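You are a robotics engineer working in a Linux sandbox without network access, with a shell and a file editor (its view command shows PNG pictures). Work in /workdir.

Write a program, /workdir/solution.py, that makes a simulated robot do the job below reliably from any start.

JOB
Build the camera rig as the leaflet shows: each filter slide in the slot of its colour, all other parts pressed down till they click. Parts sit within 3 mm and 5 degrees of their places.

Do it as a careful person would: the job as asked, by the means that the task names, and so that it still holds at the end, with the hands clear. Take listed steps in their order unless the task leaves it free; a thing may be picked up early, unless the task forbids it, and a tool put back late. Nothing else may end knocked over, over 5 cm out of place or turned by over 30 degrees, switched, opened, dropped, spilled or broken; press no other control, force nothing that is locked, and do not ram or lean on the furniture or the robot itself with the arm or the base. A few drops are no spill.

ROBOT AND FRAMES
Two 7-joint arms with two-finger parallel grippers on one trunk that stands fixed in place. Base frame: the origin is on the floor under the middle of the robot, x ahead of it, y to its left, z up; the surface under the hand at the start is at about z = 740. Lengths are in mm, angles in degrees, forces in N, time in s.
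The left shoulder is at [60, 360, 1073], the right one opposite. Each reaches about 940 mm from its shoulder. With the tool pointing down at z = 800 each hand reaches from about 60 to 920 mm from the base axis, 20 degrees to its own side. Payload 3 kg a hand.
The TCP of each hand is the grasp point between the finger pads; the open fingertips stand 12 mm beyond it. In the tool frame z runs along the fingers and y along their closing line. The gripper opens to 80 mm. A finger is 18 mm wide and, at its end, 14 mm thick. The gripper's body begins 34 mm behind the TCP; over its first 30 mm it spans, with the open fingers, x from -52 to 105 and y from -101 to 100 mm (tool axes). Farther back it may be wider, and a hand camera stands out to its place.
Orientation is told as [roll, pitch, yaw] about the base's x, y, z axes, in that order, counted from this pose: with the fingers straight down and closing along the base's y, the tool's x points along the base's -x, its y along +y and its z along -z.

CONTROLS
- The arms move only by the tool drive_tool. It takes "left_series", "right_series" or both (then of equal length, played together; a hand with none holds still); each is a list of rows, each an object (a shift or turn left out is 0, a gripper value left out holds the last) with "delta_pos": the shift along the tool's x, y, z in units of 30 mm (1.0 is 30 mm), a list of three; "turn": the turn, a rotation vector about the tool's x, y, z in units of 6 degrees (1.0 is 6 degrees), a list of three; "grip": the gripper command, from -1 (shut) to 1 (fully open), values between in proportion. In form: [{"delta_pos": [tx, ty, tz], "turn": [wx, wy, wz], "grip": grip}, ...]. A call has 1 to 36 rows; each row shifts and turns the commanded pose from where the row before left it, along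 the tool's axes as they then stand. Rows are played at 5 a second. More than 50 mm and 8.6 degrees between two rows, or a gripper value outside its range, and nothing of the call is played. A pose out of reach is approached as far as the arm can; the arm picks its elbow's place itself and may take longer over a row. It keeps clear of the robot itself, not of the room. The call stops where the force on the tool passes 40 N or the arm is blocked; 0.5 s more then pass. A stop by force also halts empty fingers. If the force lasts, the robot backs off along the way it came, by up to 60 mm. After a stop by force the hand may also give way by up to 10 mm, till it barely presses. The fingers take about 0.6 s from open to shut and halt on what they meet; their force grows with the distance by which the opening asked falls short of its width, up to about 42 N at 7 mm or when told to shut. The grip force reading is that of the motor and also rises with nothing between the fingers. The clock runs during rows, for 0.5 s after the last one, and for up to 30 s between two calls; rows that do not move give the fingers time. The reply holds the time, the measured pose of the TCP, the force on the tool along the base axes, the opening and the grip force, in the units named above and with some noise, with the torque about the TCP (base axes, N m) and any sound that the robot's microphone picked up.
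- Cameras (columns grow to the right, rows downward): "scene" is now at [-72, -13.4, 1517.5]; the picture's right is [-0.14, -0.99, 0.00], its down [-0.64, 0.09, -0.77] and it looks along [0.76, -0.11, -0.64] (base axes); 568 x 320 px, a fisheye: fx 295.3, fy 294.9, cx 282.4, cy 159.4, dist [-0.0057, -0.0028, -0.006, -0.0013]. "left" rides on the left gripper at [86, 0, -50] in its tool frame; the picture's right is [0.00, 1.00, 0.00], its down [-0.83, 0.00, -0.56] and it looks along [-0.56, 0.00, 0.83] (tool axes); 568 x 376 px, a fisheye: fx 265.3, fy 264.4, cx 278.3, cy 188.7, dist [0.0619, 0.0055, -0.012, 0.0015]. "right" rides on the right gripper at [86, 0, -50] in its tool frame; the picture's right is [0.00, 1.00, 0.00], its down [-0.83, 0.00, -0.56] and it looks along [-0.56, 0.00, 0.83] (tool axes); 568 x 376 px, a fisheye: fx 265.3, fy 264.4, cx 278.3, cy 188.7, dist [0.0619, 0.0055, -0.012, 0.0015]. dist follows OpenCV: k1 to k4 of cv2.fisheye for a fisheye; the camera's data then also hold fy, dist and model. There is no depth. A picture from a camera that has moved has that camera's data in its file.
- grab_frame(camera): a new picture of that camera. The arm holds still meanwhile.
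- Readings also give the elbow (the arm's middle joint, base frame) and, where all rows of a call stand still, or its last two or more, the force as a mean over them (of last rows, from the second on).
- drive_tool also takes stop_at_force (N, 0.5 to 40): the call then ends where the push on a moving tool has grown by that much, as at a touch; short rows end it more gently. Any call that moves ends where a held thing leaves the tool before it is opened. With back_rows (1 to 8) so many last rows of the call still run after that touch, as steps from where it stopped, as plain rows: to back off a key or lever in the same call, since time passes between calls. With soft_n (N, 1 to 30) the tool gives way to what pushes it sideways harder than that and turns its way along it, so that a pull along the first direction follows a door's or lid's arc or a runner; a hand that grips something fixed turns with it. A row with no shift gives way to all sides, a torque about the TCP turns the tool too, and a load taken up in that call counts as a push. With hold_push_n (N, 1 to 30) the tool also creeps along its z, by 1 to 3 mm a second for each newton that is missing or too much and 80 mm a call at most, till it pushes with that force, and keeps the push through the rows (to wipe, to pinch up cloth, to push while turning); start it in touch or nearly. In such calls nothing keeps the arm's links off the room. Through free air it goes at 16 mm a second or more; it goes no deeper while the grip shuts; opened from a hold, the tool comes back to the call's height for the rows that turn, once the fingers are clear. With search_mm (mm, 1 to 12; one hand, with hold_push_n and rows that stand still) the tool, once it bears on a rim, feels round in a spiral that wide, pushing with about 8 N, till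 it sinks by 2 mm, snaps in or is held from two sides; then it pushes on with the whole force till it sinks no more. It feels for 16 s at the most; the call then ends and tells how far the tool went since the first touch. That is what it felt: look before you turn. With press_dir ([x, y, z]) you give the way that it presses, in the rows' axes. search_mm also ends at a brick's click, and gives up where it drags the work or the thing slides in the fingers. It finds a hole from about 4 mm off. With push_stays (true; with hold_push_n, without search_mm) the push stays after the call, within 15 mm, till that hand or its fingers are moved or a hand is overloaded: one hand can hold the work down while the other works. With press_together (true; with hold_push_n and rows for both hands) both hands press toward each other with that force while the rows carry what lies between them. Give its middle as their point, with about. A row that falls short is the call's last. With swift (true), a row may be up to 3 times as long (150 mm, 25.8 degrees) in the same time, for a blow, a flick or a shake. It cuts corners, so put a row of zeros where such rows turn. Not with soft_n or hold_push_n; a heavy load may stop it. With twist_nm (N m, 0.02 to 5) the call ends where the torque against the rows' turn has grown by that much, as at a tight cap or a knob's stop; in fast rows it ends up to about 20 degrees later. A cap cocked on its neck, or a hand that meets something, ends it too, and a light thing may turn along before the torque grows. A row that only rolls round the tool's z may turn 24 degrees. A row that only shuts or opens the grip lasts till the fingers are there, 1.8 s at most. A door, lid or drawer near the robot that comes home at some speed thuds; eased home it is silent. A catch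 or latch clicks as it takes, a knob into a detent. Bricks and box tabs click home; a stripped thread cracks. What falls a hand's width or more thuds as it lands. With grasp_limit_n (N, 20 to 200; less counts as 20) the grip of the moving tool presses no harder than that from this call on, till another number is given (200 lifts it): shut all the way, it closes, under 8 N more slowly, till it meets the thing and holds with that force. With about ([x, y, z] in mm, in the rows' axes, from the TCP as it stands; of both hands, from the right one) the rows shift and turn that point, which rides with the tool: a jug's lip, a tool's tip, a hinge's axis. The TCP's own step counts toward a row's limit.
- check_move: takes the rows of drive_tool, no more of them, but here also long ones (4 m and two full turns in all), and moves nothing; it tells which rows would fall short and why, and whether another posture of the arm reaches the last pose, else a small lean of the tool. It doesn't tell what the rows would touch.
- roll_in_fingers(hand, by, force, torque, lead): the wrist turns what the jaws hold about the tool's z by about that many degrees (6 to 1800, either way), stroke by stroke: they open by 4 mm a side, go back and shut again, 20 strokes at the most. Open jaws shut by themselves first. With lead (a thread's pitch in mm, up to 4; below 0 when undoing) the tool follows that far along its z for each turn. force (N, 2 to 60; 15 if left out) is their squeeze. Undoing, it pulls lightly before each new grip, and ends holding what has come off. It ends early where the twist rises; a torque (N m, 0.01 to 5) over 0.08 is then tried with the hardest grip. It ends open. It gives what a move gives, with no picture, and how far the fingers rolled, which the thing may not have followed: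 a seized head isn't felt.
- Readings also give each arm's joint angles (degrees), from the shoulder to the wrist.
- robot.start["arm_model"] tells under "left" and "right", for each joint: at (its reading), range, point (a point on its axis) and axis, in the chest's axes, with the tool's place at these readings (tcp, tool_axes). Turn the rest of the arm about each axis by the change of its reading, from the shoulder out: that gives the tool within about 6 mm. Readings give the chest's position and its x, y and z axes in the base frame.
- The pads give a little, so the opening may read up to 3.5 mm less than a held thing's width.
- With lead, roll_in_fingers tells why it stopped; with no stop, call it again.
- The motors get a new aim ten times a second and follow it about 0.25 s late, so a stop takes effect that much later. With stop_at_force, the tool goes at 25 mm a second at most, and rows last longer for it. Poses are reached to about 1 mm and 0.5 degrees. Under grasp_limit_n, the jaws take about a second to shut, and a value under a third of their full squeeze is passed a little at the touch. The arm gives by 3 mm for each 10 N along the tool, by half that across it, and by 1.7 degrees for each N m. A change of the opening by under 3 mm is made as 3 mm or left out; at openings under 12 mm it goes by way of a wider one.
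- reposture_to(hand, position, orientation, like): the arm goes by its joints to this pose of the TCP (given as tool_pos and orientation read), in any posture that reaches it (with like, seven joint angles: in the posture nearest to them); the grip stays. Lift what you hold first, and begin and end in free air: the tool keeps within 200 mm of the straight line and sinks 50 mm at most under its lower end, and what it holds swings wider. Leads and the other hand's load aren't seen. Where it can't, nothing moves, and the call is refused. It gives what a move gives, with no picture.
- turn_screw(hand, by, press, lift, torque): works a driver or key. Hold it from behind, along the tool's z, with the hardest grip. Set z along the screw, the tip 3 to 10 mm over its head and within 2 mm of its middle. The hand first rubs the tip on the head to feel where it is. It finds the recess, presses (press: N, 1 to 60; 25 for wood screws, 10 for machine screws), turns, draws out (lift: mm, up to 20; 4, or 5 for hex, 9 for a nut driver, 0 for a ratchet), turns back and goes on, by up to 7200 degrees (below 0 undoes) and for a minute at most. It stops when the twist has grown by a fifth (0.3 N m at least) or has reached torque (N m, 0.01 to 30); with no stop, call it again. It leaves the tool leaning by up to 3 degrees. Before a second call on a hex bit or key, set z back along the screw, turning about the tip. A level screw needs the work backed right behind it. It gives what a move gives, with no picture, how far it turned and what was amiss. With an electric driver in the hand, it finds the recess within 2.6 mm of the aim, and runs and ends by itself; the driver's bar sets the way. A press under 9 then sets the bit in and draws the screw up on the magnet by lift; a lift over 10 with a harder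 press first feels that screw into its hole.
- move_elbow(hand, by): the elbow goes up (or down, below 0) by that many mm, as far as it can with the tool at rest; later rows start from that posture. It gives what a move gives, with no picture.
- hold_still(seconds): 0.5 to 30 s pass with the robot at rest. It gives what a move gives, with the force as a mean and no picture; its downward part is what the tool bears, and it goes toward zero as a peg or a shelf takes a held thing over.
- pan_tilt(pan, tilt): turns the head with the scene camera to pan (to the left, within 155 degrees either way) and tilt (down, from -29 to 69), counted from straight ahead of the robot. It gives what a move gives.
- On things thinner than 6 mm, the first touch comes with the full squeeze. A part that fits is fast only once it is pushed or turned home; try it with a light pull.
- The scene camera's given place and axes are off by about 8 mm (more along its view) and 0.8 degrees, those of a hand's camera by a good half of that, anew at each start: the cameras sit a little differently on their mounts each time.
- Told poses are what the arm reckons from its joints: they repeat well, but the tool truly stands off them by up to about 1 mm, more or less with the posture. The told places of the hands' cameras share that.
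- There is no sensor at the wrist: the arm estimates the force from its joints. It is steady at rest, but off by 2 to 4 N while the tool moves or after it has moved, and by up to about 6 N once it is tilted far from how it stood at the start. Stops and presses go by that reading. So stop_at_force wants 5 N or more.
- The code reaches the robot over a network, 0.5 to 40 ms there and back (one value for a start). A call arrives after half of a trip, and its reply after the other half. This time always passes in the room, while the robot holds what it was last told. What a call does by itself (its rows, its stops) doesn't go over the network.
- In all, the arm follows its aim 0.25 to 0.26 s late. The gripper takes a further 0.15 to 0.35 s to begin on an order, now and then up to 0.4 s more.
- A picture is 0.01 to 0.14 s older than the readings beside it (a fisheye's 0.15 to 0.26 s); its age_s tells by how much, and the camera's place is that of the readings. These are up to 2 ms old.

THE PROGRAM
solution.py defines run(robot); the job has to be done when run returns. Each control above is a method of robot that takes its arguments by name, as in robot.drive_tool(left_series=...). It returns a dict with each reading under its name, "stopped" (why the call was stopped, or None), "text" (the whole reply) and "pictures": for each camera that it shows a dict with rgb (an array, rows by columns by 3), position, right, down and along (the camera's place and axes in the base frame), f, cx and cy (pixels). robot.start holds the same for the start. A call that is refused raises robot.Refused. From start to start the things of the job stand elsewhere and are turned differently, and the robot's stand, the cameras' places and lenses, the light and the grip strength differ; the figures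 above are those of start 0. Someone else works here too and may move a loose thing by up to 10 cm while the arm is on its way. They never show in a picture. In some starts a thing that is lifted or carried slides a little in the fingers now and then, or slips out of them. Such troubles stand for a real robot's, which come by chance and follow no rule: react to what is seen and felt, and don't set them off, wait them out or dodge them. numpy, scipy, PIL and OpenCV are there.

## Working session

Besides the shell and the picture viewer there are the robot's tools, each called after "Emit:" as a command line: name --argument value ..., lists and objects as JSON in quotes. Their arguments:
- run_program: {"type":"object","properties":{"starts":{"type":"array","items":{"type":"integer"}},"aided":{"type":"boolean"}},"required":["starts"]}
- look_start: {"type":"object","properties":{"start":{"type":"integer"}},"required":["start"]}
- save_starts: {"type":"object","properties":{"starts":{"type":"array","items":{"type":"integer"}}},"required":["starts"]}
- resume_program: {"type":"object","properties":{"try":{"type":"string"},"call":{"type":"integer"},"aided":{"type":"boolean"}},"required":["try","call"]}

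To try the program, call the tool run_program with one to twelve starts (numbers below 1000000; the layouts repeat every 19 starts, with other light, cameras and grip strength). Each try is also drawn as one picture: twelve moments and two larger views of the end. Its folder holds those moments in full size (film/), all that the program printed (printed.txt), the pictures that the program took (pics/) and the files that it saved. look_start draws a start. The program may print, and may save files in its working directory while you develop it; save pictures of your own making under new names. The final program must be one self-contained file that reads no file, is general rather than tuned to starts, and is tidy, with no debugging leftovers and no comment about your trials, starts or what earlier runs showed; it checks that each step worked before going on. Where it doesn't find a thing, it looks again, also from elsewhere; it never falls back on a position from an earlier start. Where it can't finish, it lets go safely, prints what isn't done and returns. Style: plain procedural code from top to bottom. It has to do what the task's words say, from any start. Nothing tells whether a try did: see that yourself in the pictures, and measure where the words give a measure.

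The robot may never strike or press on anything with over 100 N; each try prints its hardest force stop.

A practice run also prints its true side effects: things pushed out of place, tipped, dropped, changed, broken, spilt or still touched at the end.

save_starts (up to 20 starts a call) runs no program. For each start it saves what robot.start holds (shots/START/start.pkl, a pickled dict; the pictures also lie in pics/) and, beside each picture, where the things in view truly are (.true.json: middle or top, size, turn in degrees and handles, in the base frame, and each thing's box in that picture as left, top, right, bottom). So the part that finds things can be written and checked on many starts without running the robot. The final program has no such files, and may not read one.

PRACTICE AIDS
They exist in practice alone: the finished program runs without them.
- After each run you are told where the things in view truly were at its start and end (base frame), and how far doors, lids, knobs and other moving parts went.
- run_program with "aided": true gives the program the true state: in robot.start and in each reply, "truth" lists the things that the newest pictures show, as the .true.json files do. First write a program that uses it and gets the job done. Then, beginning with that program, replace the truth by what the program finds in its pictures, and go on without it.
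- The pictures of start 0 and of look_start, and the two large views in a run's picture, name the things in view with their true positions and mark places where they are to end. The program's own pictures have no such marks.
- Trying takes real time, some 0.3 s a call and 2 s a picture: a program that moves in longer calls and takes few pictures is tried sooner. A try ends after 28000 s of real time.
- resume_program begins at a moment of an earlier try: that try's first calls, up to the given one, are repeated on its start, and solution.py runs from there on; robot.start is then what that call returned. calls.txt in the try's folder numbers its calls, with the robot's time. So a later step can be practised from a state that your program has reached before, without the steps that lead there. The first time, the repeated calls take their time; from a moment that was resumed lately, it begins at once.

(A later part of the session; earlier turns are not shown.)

View /workdir/dev/a.png

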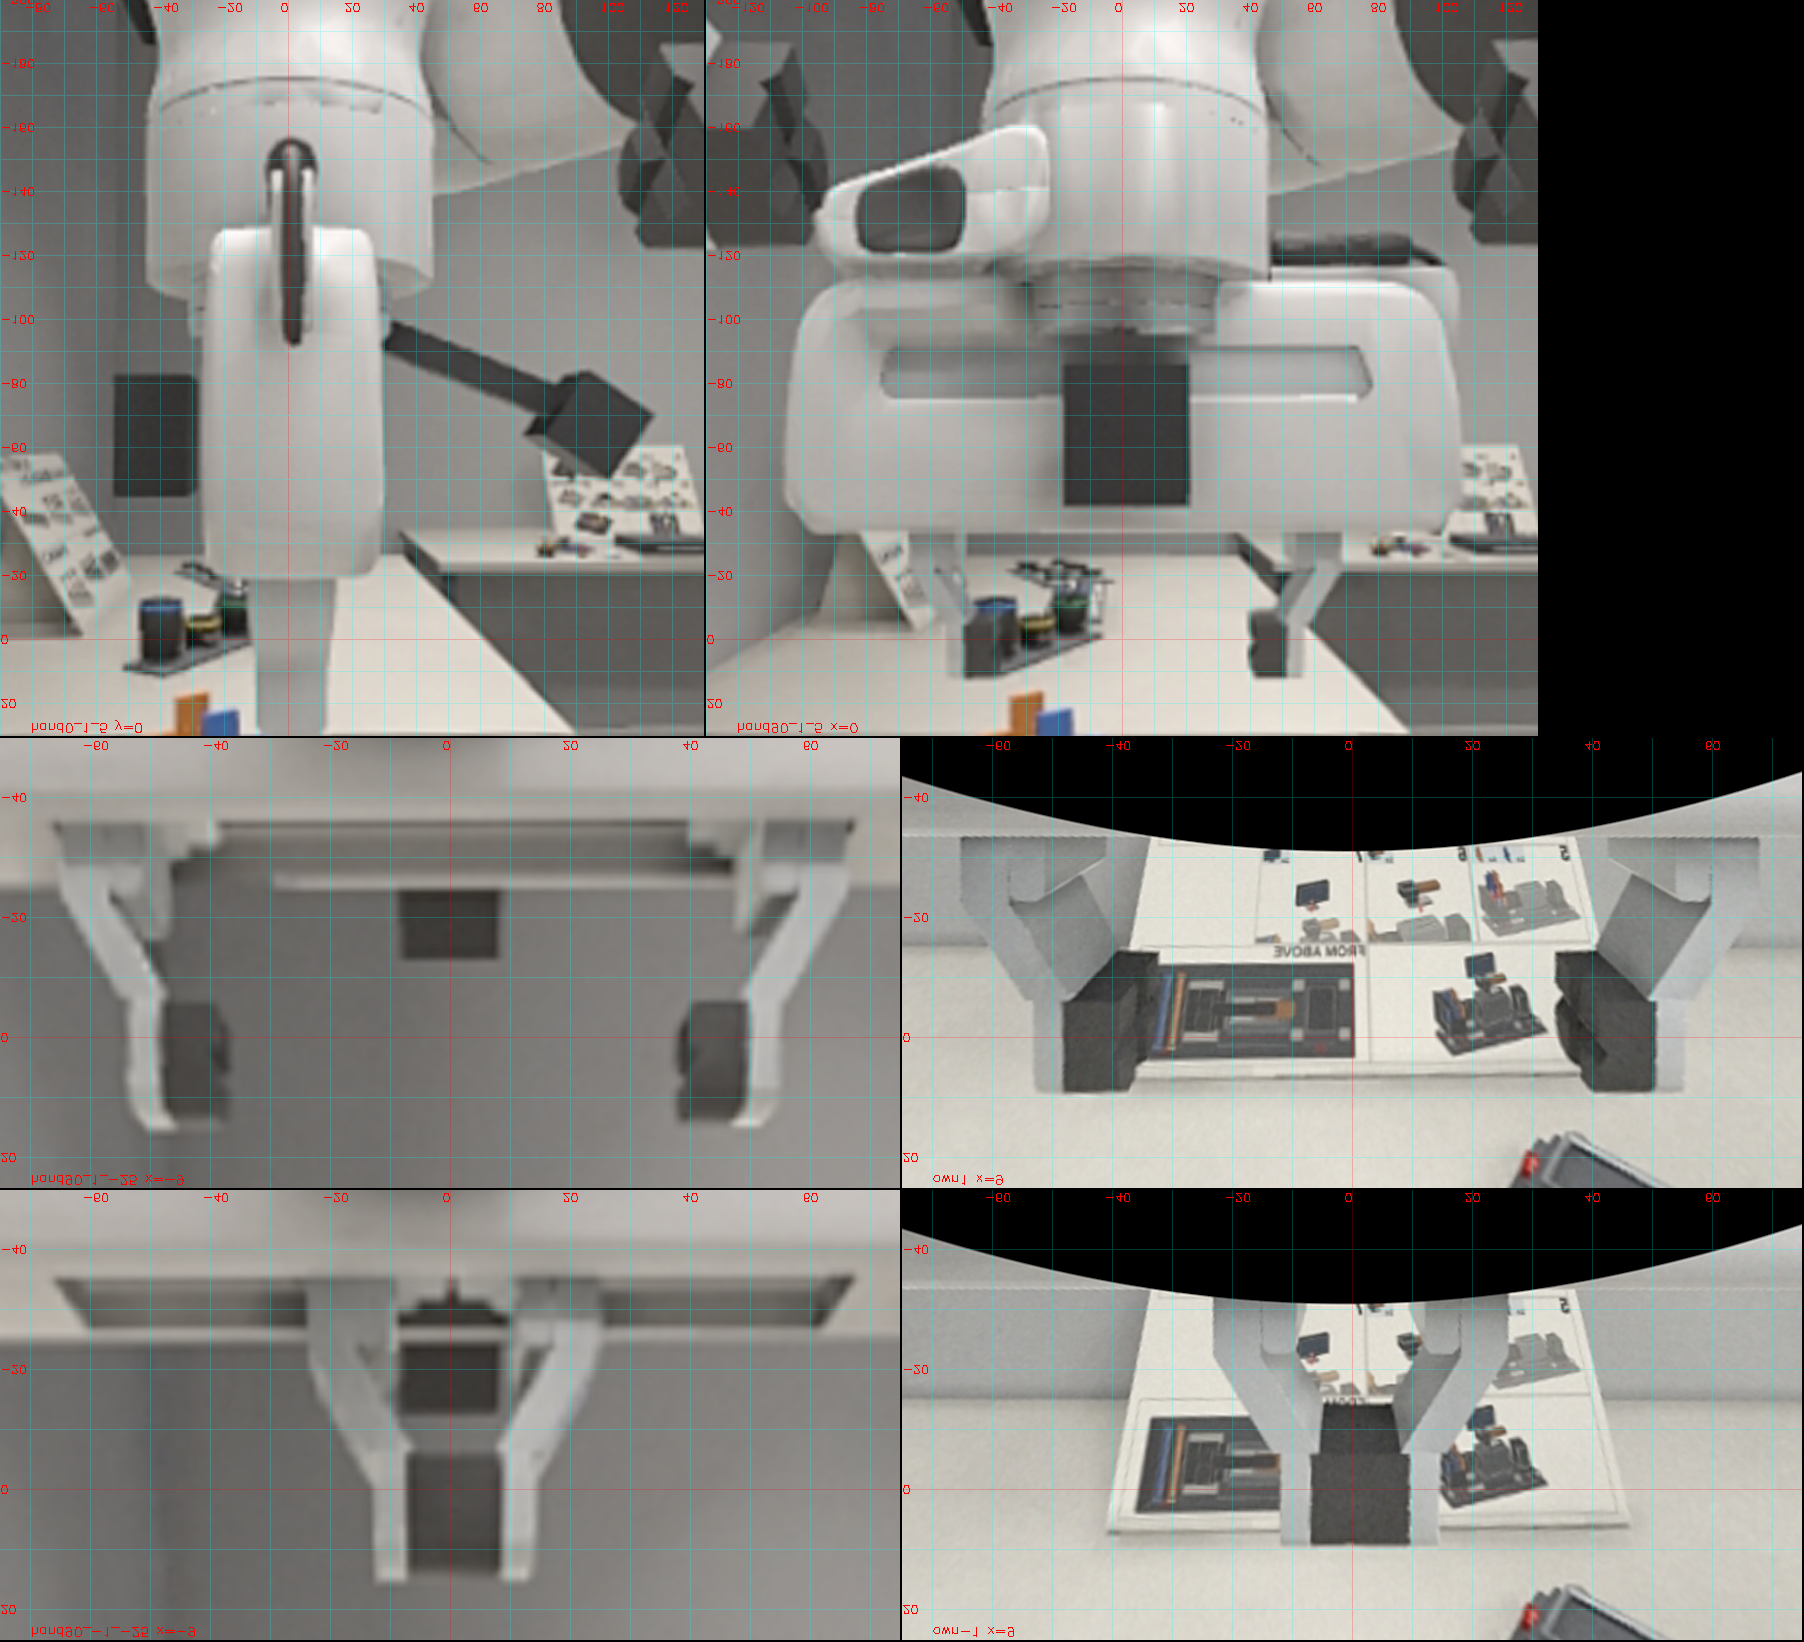

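```bash
cd /workdir && ls -la . src dev runs && cat src/a_head.py src/b_solids.py src/d_vision.py
```

```text
.:
total 40
drwxr-xr-x  8 agent agent 4096 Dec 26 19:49 .
drwxr-xr-x 22 root  root  4096 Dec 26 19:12 ..
drwxr-xr-x  3 agent agent 4096 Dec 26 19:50 dev
drwxr-xr-x  2 agent agent 4096 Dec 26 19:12 pics
drwxr-xr-x  7 agent agent 4096 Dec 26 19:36 runs
drwxr-xr-x 21 agent agent 4096 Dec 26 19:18 shots
-rw-r--r--  1 agent agent 7027 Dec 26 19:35 solution.py
drwxr-xr-x  2 agent agent 4096 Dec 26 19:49 src
drwxr-xr-x  3 agent agent 4096 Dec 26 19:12 start0

dev:
total 35992
drwxr-xr-x 3 agent agent    4096 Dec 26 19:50 .
drwxr-xr-x 8 agent agent    4096 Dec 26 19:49 ..
-rw-r--r-- 1 agent agent 2575300 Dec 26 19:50 a.png
drwxr-xr-x 2 agent agent    4096 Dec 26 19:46 alt
-rw-r--r-- 1 agent agent 2783661 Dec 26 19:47 b.png
-rw-r--r-- 1 agent agent    1818 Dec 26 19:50 ba.pkl
-rw-r--r-- 1 agent agent    6560 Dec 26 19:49 ba.py
-rw-r--r-- 1 agent agent 1109995 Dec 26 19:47 c.png
-rw-r--r-- 1 agent agent    1081 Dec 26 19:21 cam.py
-rw-r--r-- 1 agent agent    2244 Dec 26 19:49 dims.py
-rw-r--r-- 1 agent agent 2196998 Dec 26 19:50 fit_battery.png
-rw-r--r-- 1 agent agent 2865196 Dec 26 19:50 fit_blue.png
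-rw-r--r-- 1 agent agent 2745349 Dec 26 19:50 fit_camera.png
-rw-r--r-- 1 agent agent 2443388 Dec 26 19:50 fit_handle.png
-rw-r--r-- 1 agent agent 2898640 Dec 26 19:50 fit_holder.png
-rw-r--r-- 1 agent agent 3321036 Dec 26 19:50 fit_matte.png
-rw-r--r-- 1 agent agent 2797022 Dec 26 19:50 fit_monitor.png
-rw-r--r-- 1 agent agent 2794363 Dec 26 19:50 fit_orange.png
-rw-r--r-- 1 agent agent 3153354 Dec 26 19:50 fit_stand.png
-rw-r--r-- 1 agent agent    3037 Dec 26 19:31 kin0.py
-rw-r--r-- 1 agent agent 2698796 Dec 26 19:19 m0.png
-rw-r--r-- 1 agent agent 2394955 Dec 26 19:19 m1.png
-rw-r--r-- 1 agent agent     615 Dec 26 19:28 mont.py
-rw-r--r-- 1 agent agent    2037 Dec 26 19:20 mv.py
-rw-r--r-- 1 agent agent    1770 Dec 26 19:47 ortho.py
-rw-r--r-- 1 agent agent    2187 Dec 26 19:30 sift_ba.py
-rw-r--r-- 1 agent agent     889 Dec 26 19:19 tab.py

runs:
total 28
drwxr-xr-x 7 agent agent 4096 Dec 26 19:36 .
drwxr-xr-x 8 agent agent 4096 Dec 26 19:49 ..
drwxr-xr-x 3 agent agent 4096 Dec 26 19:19 002_start1
drwxr-xr-x 4 agent agent 4096 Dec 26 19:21 003_start3
drwxr-xr-x 4 agent agent 4096 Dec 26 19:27 004_start3
drwxr-xr-x 4 agent agent 4096 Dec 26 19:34 005_start3
drwxr-xr-x 4 agent agent 4096 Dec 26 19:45 006_start3

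src:
total 28
drwxr-xr-x 2 agent agent 4096 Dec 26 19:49 .
drwxr-xr-x 8 agent agent 4096 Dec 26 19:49 ..
-rw-r--r-- 1 agent agent 2020 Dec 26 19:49 a_head.py
-rw-r--r-- 1 agent agent 6998 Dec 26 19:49 b_solids.py
-rw-r--r-- 1 agent agent 6139 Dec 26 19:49 d_vision.py
"""Builds the camera rig of the leaflet with two arms.

Every thing is a small solid model that is found in the hand cameras' pictures and fitted to
their edges. A part is picked up, passed to the other hand where it has to be turned, measured
in the fingers, set into its socket and pressed home. Lengths are in mm, angles in degrees.
"""
import itertools
from types import SimpleNamespace as Record

import cv2
import numpy as np
from scipy import ndimage
from scipy.spatial import ConvexHull
from scipy.spatial.transform import Rotation

X, Y, Z = np.eye(3)
HANDS = ("left", "right")
OTHER = {"left": "right", "right": "left"}
RANDOM = np.random.default_rng(0)


# ---------------------------------------------------------------- poses

def unit(v):
    v = np.asarray(v, float)
    return v / np.maximum(np.linalg.norm(v, axis=-1, keepdims=True), 1e-9)


def turn(vector):
    """Rotation matrix of a rotation vector."""
    return Rotation.from_rotvec(vector, degrees=True).as_matrix()


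def turn_of(rotation):
    return Rotation.from_matrix(rotation).as_rotvec(degrees=True)


def pose(position=(0, 0, 0), rotation=np.eye(3)):
    position, rotation = np.asarray(position, float), np.asarray(rotation, float)
    out = np.zeros(np.broadcast_shapes(position.shape[:-1], rotation.shape[:-2]) + (4, 4))
    out[..., :3, :3], out[..., :3, 3], out[..., 3, 3] = rotation, position, 1
    return out


def inverse(frame):
    return np.linalg.inv(frame)


def carry(frame, points):
    """Points given in a frame, told in that frame's parent."""
    return points @ frame[:3, :3].T + frame[:3, 3]


def nudge(frame, step, pivot):
    """The frame shifted by step[:3] and turned by step[3:] about the pivot."""
    return pose(pivot + step[:3], turn(step[3:])) @ pose(-pivot) @ frame


def apart(a, b, point=np.zeros(3)):
    """Distance at a point and angle between two poses of one thing."""
    return (np.linalg.norm(carry(a, point) - carry(b, point)),
            np.linalg.norm(turn_of(a[:3, :3].T @ b[:3, :3])))


# ---------------------------------------------------------------- solid models

# Colours are relative to the table's.
BLACK, GREY, SILVER, PAPER = (.17,) * 3, (.32, .33, .35), (.75,) * 3, (1.0,) * 3
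RED, GREEN, WOOD = (.75, .15, .14), (.15, .5, .24), (.58, .33, .2)
ORANGE, BLUE, NAVY = (.85, .42, .15), (.15, .32, .7), (.1, .13, .22)


def loft(near, far, colour, radius=0.0):
    """The convex solid between two polygons, its edges rounded by the radius."""
    near, far, n = np.array(near, float), np.array(far, float), len(near)
    corners = np.vstack([near, far])
    normals = np.vstack([np.cross(np.roll(near, -1, 0) - near, far - near),
                         np.cross(near[1] - near[0], near[2] - near[1]),
                         np.cross(far[1] - far[0], far[2] - far[1])])
    anchors = np.vstack([near, near[:1], far[:1]])
    normals = unit(normals) * np.sign(((anchors - corners.mean(0)) * normals).sum(1))[:, None]
    edges = []
    for i in range(n):
        j = (i + 1) % n
        edges += [(i, j, i, n), (n + i, n + j, i, n + 1), (j, n + j, i, j)]
    return Record(corners=corners, normals=normals, offsets=(normals * anchors).sum(1),
                  edges=edges, colour=colour, radius=radius)


def box(x0, x1, half, z0, z1, colour, radius=0.0, y=0.0):
    """A box that reaches by half to either side of y."""
    outline = [(x0, y - half), (x1, y - half), (x1, y + half), (x0, y + half)]
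    return [loft([(*p, z0) for p in outline], [(*p, z1) for p in outline], colour, radius)]


def rim(x0, x1, half, z0, z1, wall, colour):
    """Four walls round a pocket."""
    return (box(x0, x0 + wall, half, z0, z1, colour) + box(x1 - wall, x1, half, z0, z1, colour)
            + box(x0 + wall, x1 - wall, wall / 2, z0, z1, colour, y=half - wall / 2)
            + box(x0 + wall, x1 - wall, wall / 2, z0, z1, colour, y=wall / 2 - half))


def window(x0, x1, half, z0, z1, side, low, high, colour):
    """An upright frame with bars of these widths."""
    return (box(x0, x1, half, z0, z0 + low, colour) + box(x0, x1, half, z1 - high, z1, colour)
            + box(x0, x1, side / 2, z0 + low, z1 - high, colour, y=half - side / 2)
            + box(x0, x1, side / 2, z0 + low, z1 - high, colour, y=side / 2 - half))


def rod(axis, start, end, middle, size, colour, sides=12, radius=0.0):
    """A round bar along an axis; middle holds its two other coordinates."""
    angles = np.arange(sides) * 2 * np.pi / sides
    ring = middle + size * 2 / (1 + np.cos(np.pi / sides)) * np.c_[np.cos(angles), np.sin(angles)]
    return [loft(np.insert(ring, axis, start, 1), np.insert(ring, axis, end, 1), colour, radius)]


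def hood(x0, x1, back, front, wall, colour):
    """Four flaring walls between two rectangles, each given as (half, bottom, top)."""
    def outline(x, half, z0, z1, inset):
        half, z0, z1 = half - inset, z0 + inset, z1 - inset
        return np.array([(x, -half, z0), (x, half, z0), (x, half, z1), (x, -half, z1)])

    ends = [(outline(x, *size, 0), outline(x, *size, wall)) for x, size in ((x0, back), (x1, front))]
    return [loft(*[[out[i - 1], out[i], inn[i], inn[i - 1]] for out, inn in ends], colour)
            for i in range(4)]


def gap(model, points):
    """Distance (a lower bound, negative inside) from points to each solid of a model."""
    return np.maximum.reduceat(points @ model.normals.T - model.offsets, model.first, axis=-1)


def model_of(solids, spacing=3.0):
    """The solids' planes, with sample points along their edges and over their skin."""
    counts = [len(s.normals) for s in solids]
    corners = np.vstack([s.corners for s in solids])
    middle = (corners.min(0) + corners.max(0)) / 2
    model = Record(
        solids=solids, corners=corners, middle=middle, size=np.linalg.norm(corners - middle, axis=1).max(),
        normals=np.vstack([s.normals for s in solids]), offsets=np.hstack([s.offsets for s in solids]),
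        first=np.cumsum([0] + counts[:-1]), colours=np.repeat([s.colour for s in solids], counts, axis=0))
    rows, skin = [], [corners]
    for index, solid in enumerate(solids):
        for i, j, one, two in solid.edges:
            a, b = solid.corners[i], solid.corners[j]
            length = np.linalg.norm(b - a)
            free = length - 2 * min(solid.radius + 0.5, length / 2)
            n = max(1, round(free / spacing))
            for share in 0.5 + (np.arange(n) - (n - 1) / 2) * free / n / length if length > 1 else ():
                rows.append([*(a + (b - a) * share), *(b - a) / length, *solid.normals[one],
                             *solid.normals[two], solid.radius, index])
        low, high = solid.corners.min(0), solid.corners.max(0)
        axes = [np.linspace(l, h, int((h - l) / spacing / 2.5) + 2) for l, h in zip(low, high)]
        grid = np.stack(np.meshgrid(*axes), -1).reshape(-1, 3)
        depth = (grid @ solid.normals.T - solid.offsets).max(1)
        skin.append(grid[(depth < 0.01) & (depth > -spacing)])
    rows = np.array(rows)
    edge, model.along, model.sides = rows[:, :3], rows[:, 3:6], rows[:, 6:12].reshape(-1, 2, 3)
    model.radius, model.owner = rows[:, 12:13], rows[:, 13].astype(int)
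    one, two = model.sides[:, 0], model.sides[:, 1]
    cosine = (one * two).sum(1, keepdims=True)
    model.core = edge - model.radius * (one + two) / (1 + cosine)
    probes = np.stack([edge + 0.05 * a - 0.3 * unit(b - cosine * a) for a, b in ((one, two), (two, one))], 1)
    model.buried = gap(model, probes).min(-1) < 0
    skin = np.vstack(skin + [edge])
    model.skin = skin[np.unique(np.round(skin / spacing / 1.5), axis=0, return_index=True)[1]]
    return model


def cast(model, frame, origin, rays, skip=None):
    """Depth and colour where rays first meet a placed model; skip names a solid for each ray."""
    depth, colour = np.full(len(rays), np.inf), np.zeros((len(rays), 3))
    origin, local = carry(inverse(frame), origin), rays @ frame[:3, :3]
    ahead = local @ (model.middle - origin)
    near = np.flatnonzero((np.sum((model.middle - origin) ** 2) - ahead ** 2 < model.size ** 2)
                          & (ahead > -model.size))
    if len(near):
        slope = (model.normals @ local[near].T + 1e-9).astype(np.float32)
        reach = (model.offsets - model.normals @ origin).astype(np.float32)[:, None] / slope
        entries, exits = np.where(slope < 0, reach, -np.inf), np.where(slope < 0, np.inf, reach)
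        entry = np.maximum.reduceat(entries, model.first)
        entry[(entry > np.minimum.reduceat(exits, model.first)) | (entry < 0)] = np.inf
        if skip is not None:
            entry[skip[near], np.arange(len(near))] = np.inf
        depth[near] = first = entry.min(0)
        own = np.arange(len(slope))[:, None] >= model.first[entry.argmin(0)]
        face = (own & (entries == first)).argmax(0)
        colour[near] = shade(model.colours[face], model.normals[face] @ frame[2, :3])
    return depth, colour


def shade(colours, upward):
    return colours * (0.76 + 0.24 * upward[:, None])


# ---------------------------------------------------------------- pictures

def project(view, points):
    """Pixels of points in a fisheye view."""
    local = (points - view.frame[:3, 3]) @ view.frame[:3, :3]
    side = np.hypot(local[..., 0], local[..., 1]) + 1e-9
    angle = np.arctan2(side, local[..., 2])
    bent = angle * np.polyval(view.bend, np.minimum(angle, 1.3) ** 2)
    return local[..., :2] * (bent / side)[..., None] * view.focal + view.centre


def rays_of(view, pixels):
    flat = (pixels - view.centre) / view.focal
    angle = bent = np.linalg.norm(flat, axis=-1, keepdims=True) + 1e-9
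    for _ in range(5):
        angle = bent / np.polyval(view.bend, angle ** 2)
    return np.concatenate([flat / bent * np.sin(angle), np.cos(angle)], -1) @ view.frame[:3, :3].T


def sample(image, pixels):
    """Values of an image at a two-dimensional array of pixels; zero outside it."""
    return cv2.remap(image, pixels.astype(np.float32), None, cv2.INTER_LINEAR)


def view_of(picture):
    """A picture with its camera's pose, scaled so that the lit table is about 1 in each colour."""
    rgb = np.asarray(picture["rgb"], np.float32)
    axes = np.array([picture["right"], picture["down"], picture["along"]]).T
    view = Record(told=pose(picture["position"], Rotation.from_matrix(axes).as_matrix()),
                  focal=np.array([picture["f"], picture["fy"]]), centre=np.array([picture["cx"], picture["cy"]]),
                  bend=np.r_[picture["dist"][::-1], 1])
    view.frame = view.told
    rows, columns = np.indices(rgb.shape[:2])
    view.valid = (np.hypot(columns - view.centre[0], rows - view.centre[1]) < 1.08 * view.focal[0]).astype(np.float32)
    view.valid[:2] = view.valid[-2:] = view.valid[:, :2] = view.valid[:, -2:] = 0
    grey = rgb[::4, ::4].min(2)
    bright = (grey >= np.percentile(grey, 70)) & (grey <= np.percentile(grey, 92))
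    view.image = rgb / np.maximum(rgb[::4, ::4][bright].mean(0), 30)
    view.smooth = cv2.GaussianBlur(view.image, (0, 0), 0.7)
    return view


def render(scene, origin, rays):
    """Depth and colour along rays into a list of (model, pose); the table's colour where none is met."""
    depth, colour = np.full(len(rays), np.inf), np.ones((len(rays), 3))
    for model, frame in scene:
        hit, paint = cast(model, frame, origin, rays)
        nearer = hit < depth
        depth[nearer], colour[nearer] = hit[nearer], paint[nearer]
    return depth, colour


def visible_edges(model, frame, view, scene):
    """Points on the edges that the view should show, with the colour step across each."""
    eye, rotation = view.frame[:3, 3], frame[:3, :3]
    sight = unit(model.core - carry(inverse(frame), eye))
    facing = (model.sides * sight[:, None]).sum(2) < 0
    shown = facing & ~model.buried
    kept = np.flatnonzero(shown.any(1))
    first = shown[kept].argmax(1)
    near, far = model.sides[kept, first], model.sides[kept, 1 - first]
    crease, outline = shown[kept].all(1), ~facing[kept].all(1)
    across = unit(np.cross(model.along[kept], sight[kept]))
    across *= np.sign((across * (far - near * (far * near).sum(1, keepdims=True))).sum(1, keepdims=True))
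    points = carry(frame, model.core[kept] + model.radius[kept] * np.where(outline[:, None], across, unit(near + far)))
    across, owner = across @ rotation.T, model.owner[kept]
    distance = np.linalg.norm(points - eye, axis=1)
    rays = unit(points + 0.001 * distance[:, None] * across - eye)
    depth, beyond = cast(model, frame, eye, rays, owner)
    other_depth, other_colour = render(scene + view.hands, eye, rays)
    beyond = np.where((other_depth <= depth)[:, None], other_colour, beyond)
    own = model.colours[model.first[owner]]
    inside = shade(own, near @ rotation[2])
    beyond = np.where(crease[:, None], shade(own, far @ rotation[2]), beyond)
    contrast = np.linalg.norm(beyond - inside, axis=1) / np.linalg.norm(beyond + inside, axis=1)
    pixels = project(view, points)
    tangent = project(view, points + model.along[kept] @ rotation.T) - pixels
    normal = unit(tangent[:, ::-1] * [1, -1])
    normal *= np.sign((normal * (project(view, points + across) - pixels)).sum(1, keepdims=True))
    good = (np.minimum(depth, other_depth) > distance - 1.0) & (contrast > 0.11) & (points[:, 2] > WORLD.table - 3)
    if good.any():
        good &= sample(view.valid, pixels[None])[0] > 0.99
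    weight = np.minimum(contrast / 0.45, 1) * np.minimum(np.linalg.norm(tangent, axis=1) / 1.2, 1)
    return Record(index=kept[good], points=points[good], pixels=pixels[good], normal=normal[good],
                  step=unit(beyond - inside)[good], weight=weight[good], contrast=contrast[good])


def edge_peaks(view, edges, reach):
    """Along each edge's normal, how strongly and exactly where the picture steps as expected."""
    steps = np.arange(-reach - 2, reach + 3)
    profile = sample(view.smooth, edges.pixels[:, None] + steps[:, None] * edges.normal[:, None])
    level = np.linalg.norm(profile[:, 1:-1], axis=2)[:, 1:-1] + 0.25
    slope = ((profile[:, 2:] - profile[:, :-2]) * edges.step[:, None]).sum(2)
    before, here, after = slope[:, :-2], slope[:, 1:-1], slope[:, 2:]
    strength = np.clip(here / level / (0.45 * edges.contrast[:, None]) - 0.2, 0, 1) * (here >= before) * (here > after)
    return strength, steps[2:-2] + np.clip(0.5 * (after - before) / np.maximum(2 * here - before - after, 1e-6), -0.5, 0.5)


def edge_motion(view, edges, pivot):
    """Pixels that each edge moves along its normal for each mm and degree about the pivot."""
    shift = np.stack([((project(view, edges.points + 0.1 * axis) - edges.pixels) * edges.normal).sum(1) / 0.1
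                      for axis in (X, Y, Z)], 1)
    return np.hstack([shift, np.radians(np.cross(edges.points - pivot, shift))])


def nearest_peak(strength, place, shift, width):
    """For each edge, the offset to its best peak near the shift and how well that one fits."""
    offset = place - shift[:, None]
    quality = strength / (1 + (offset / width) ** 2) ** 2
    best = quality.argmax(1)
    rows = np.arange(len(best))
    return offset[rows, best], quality[rows, best]
```

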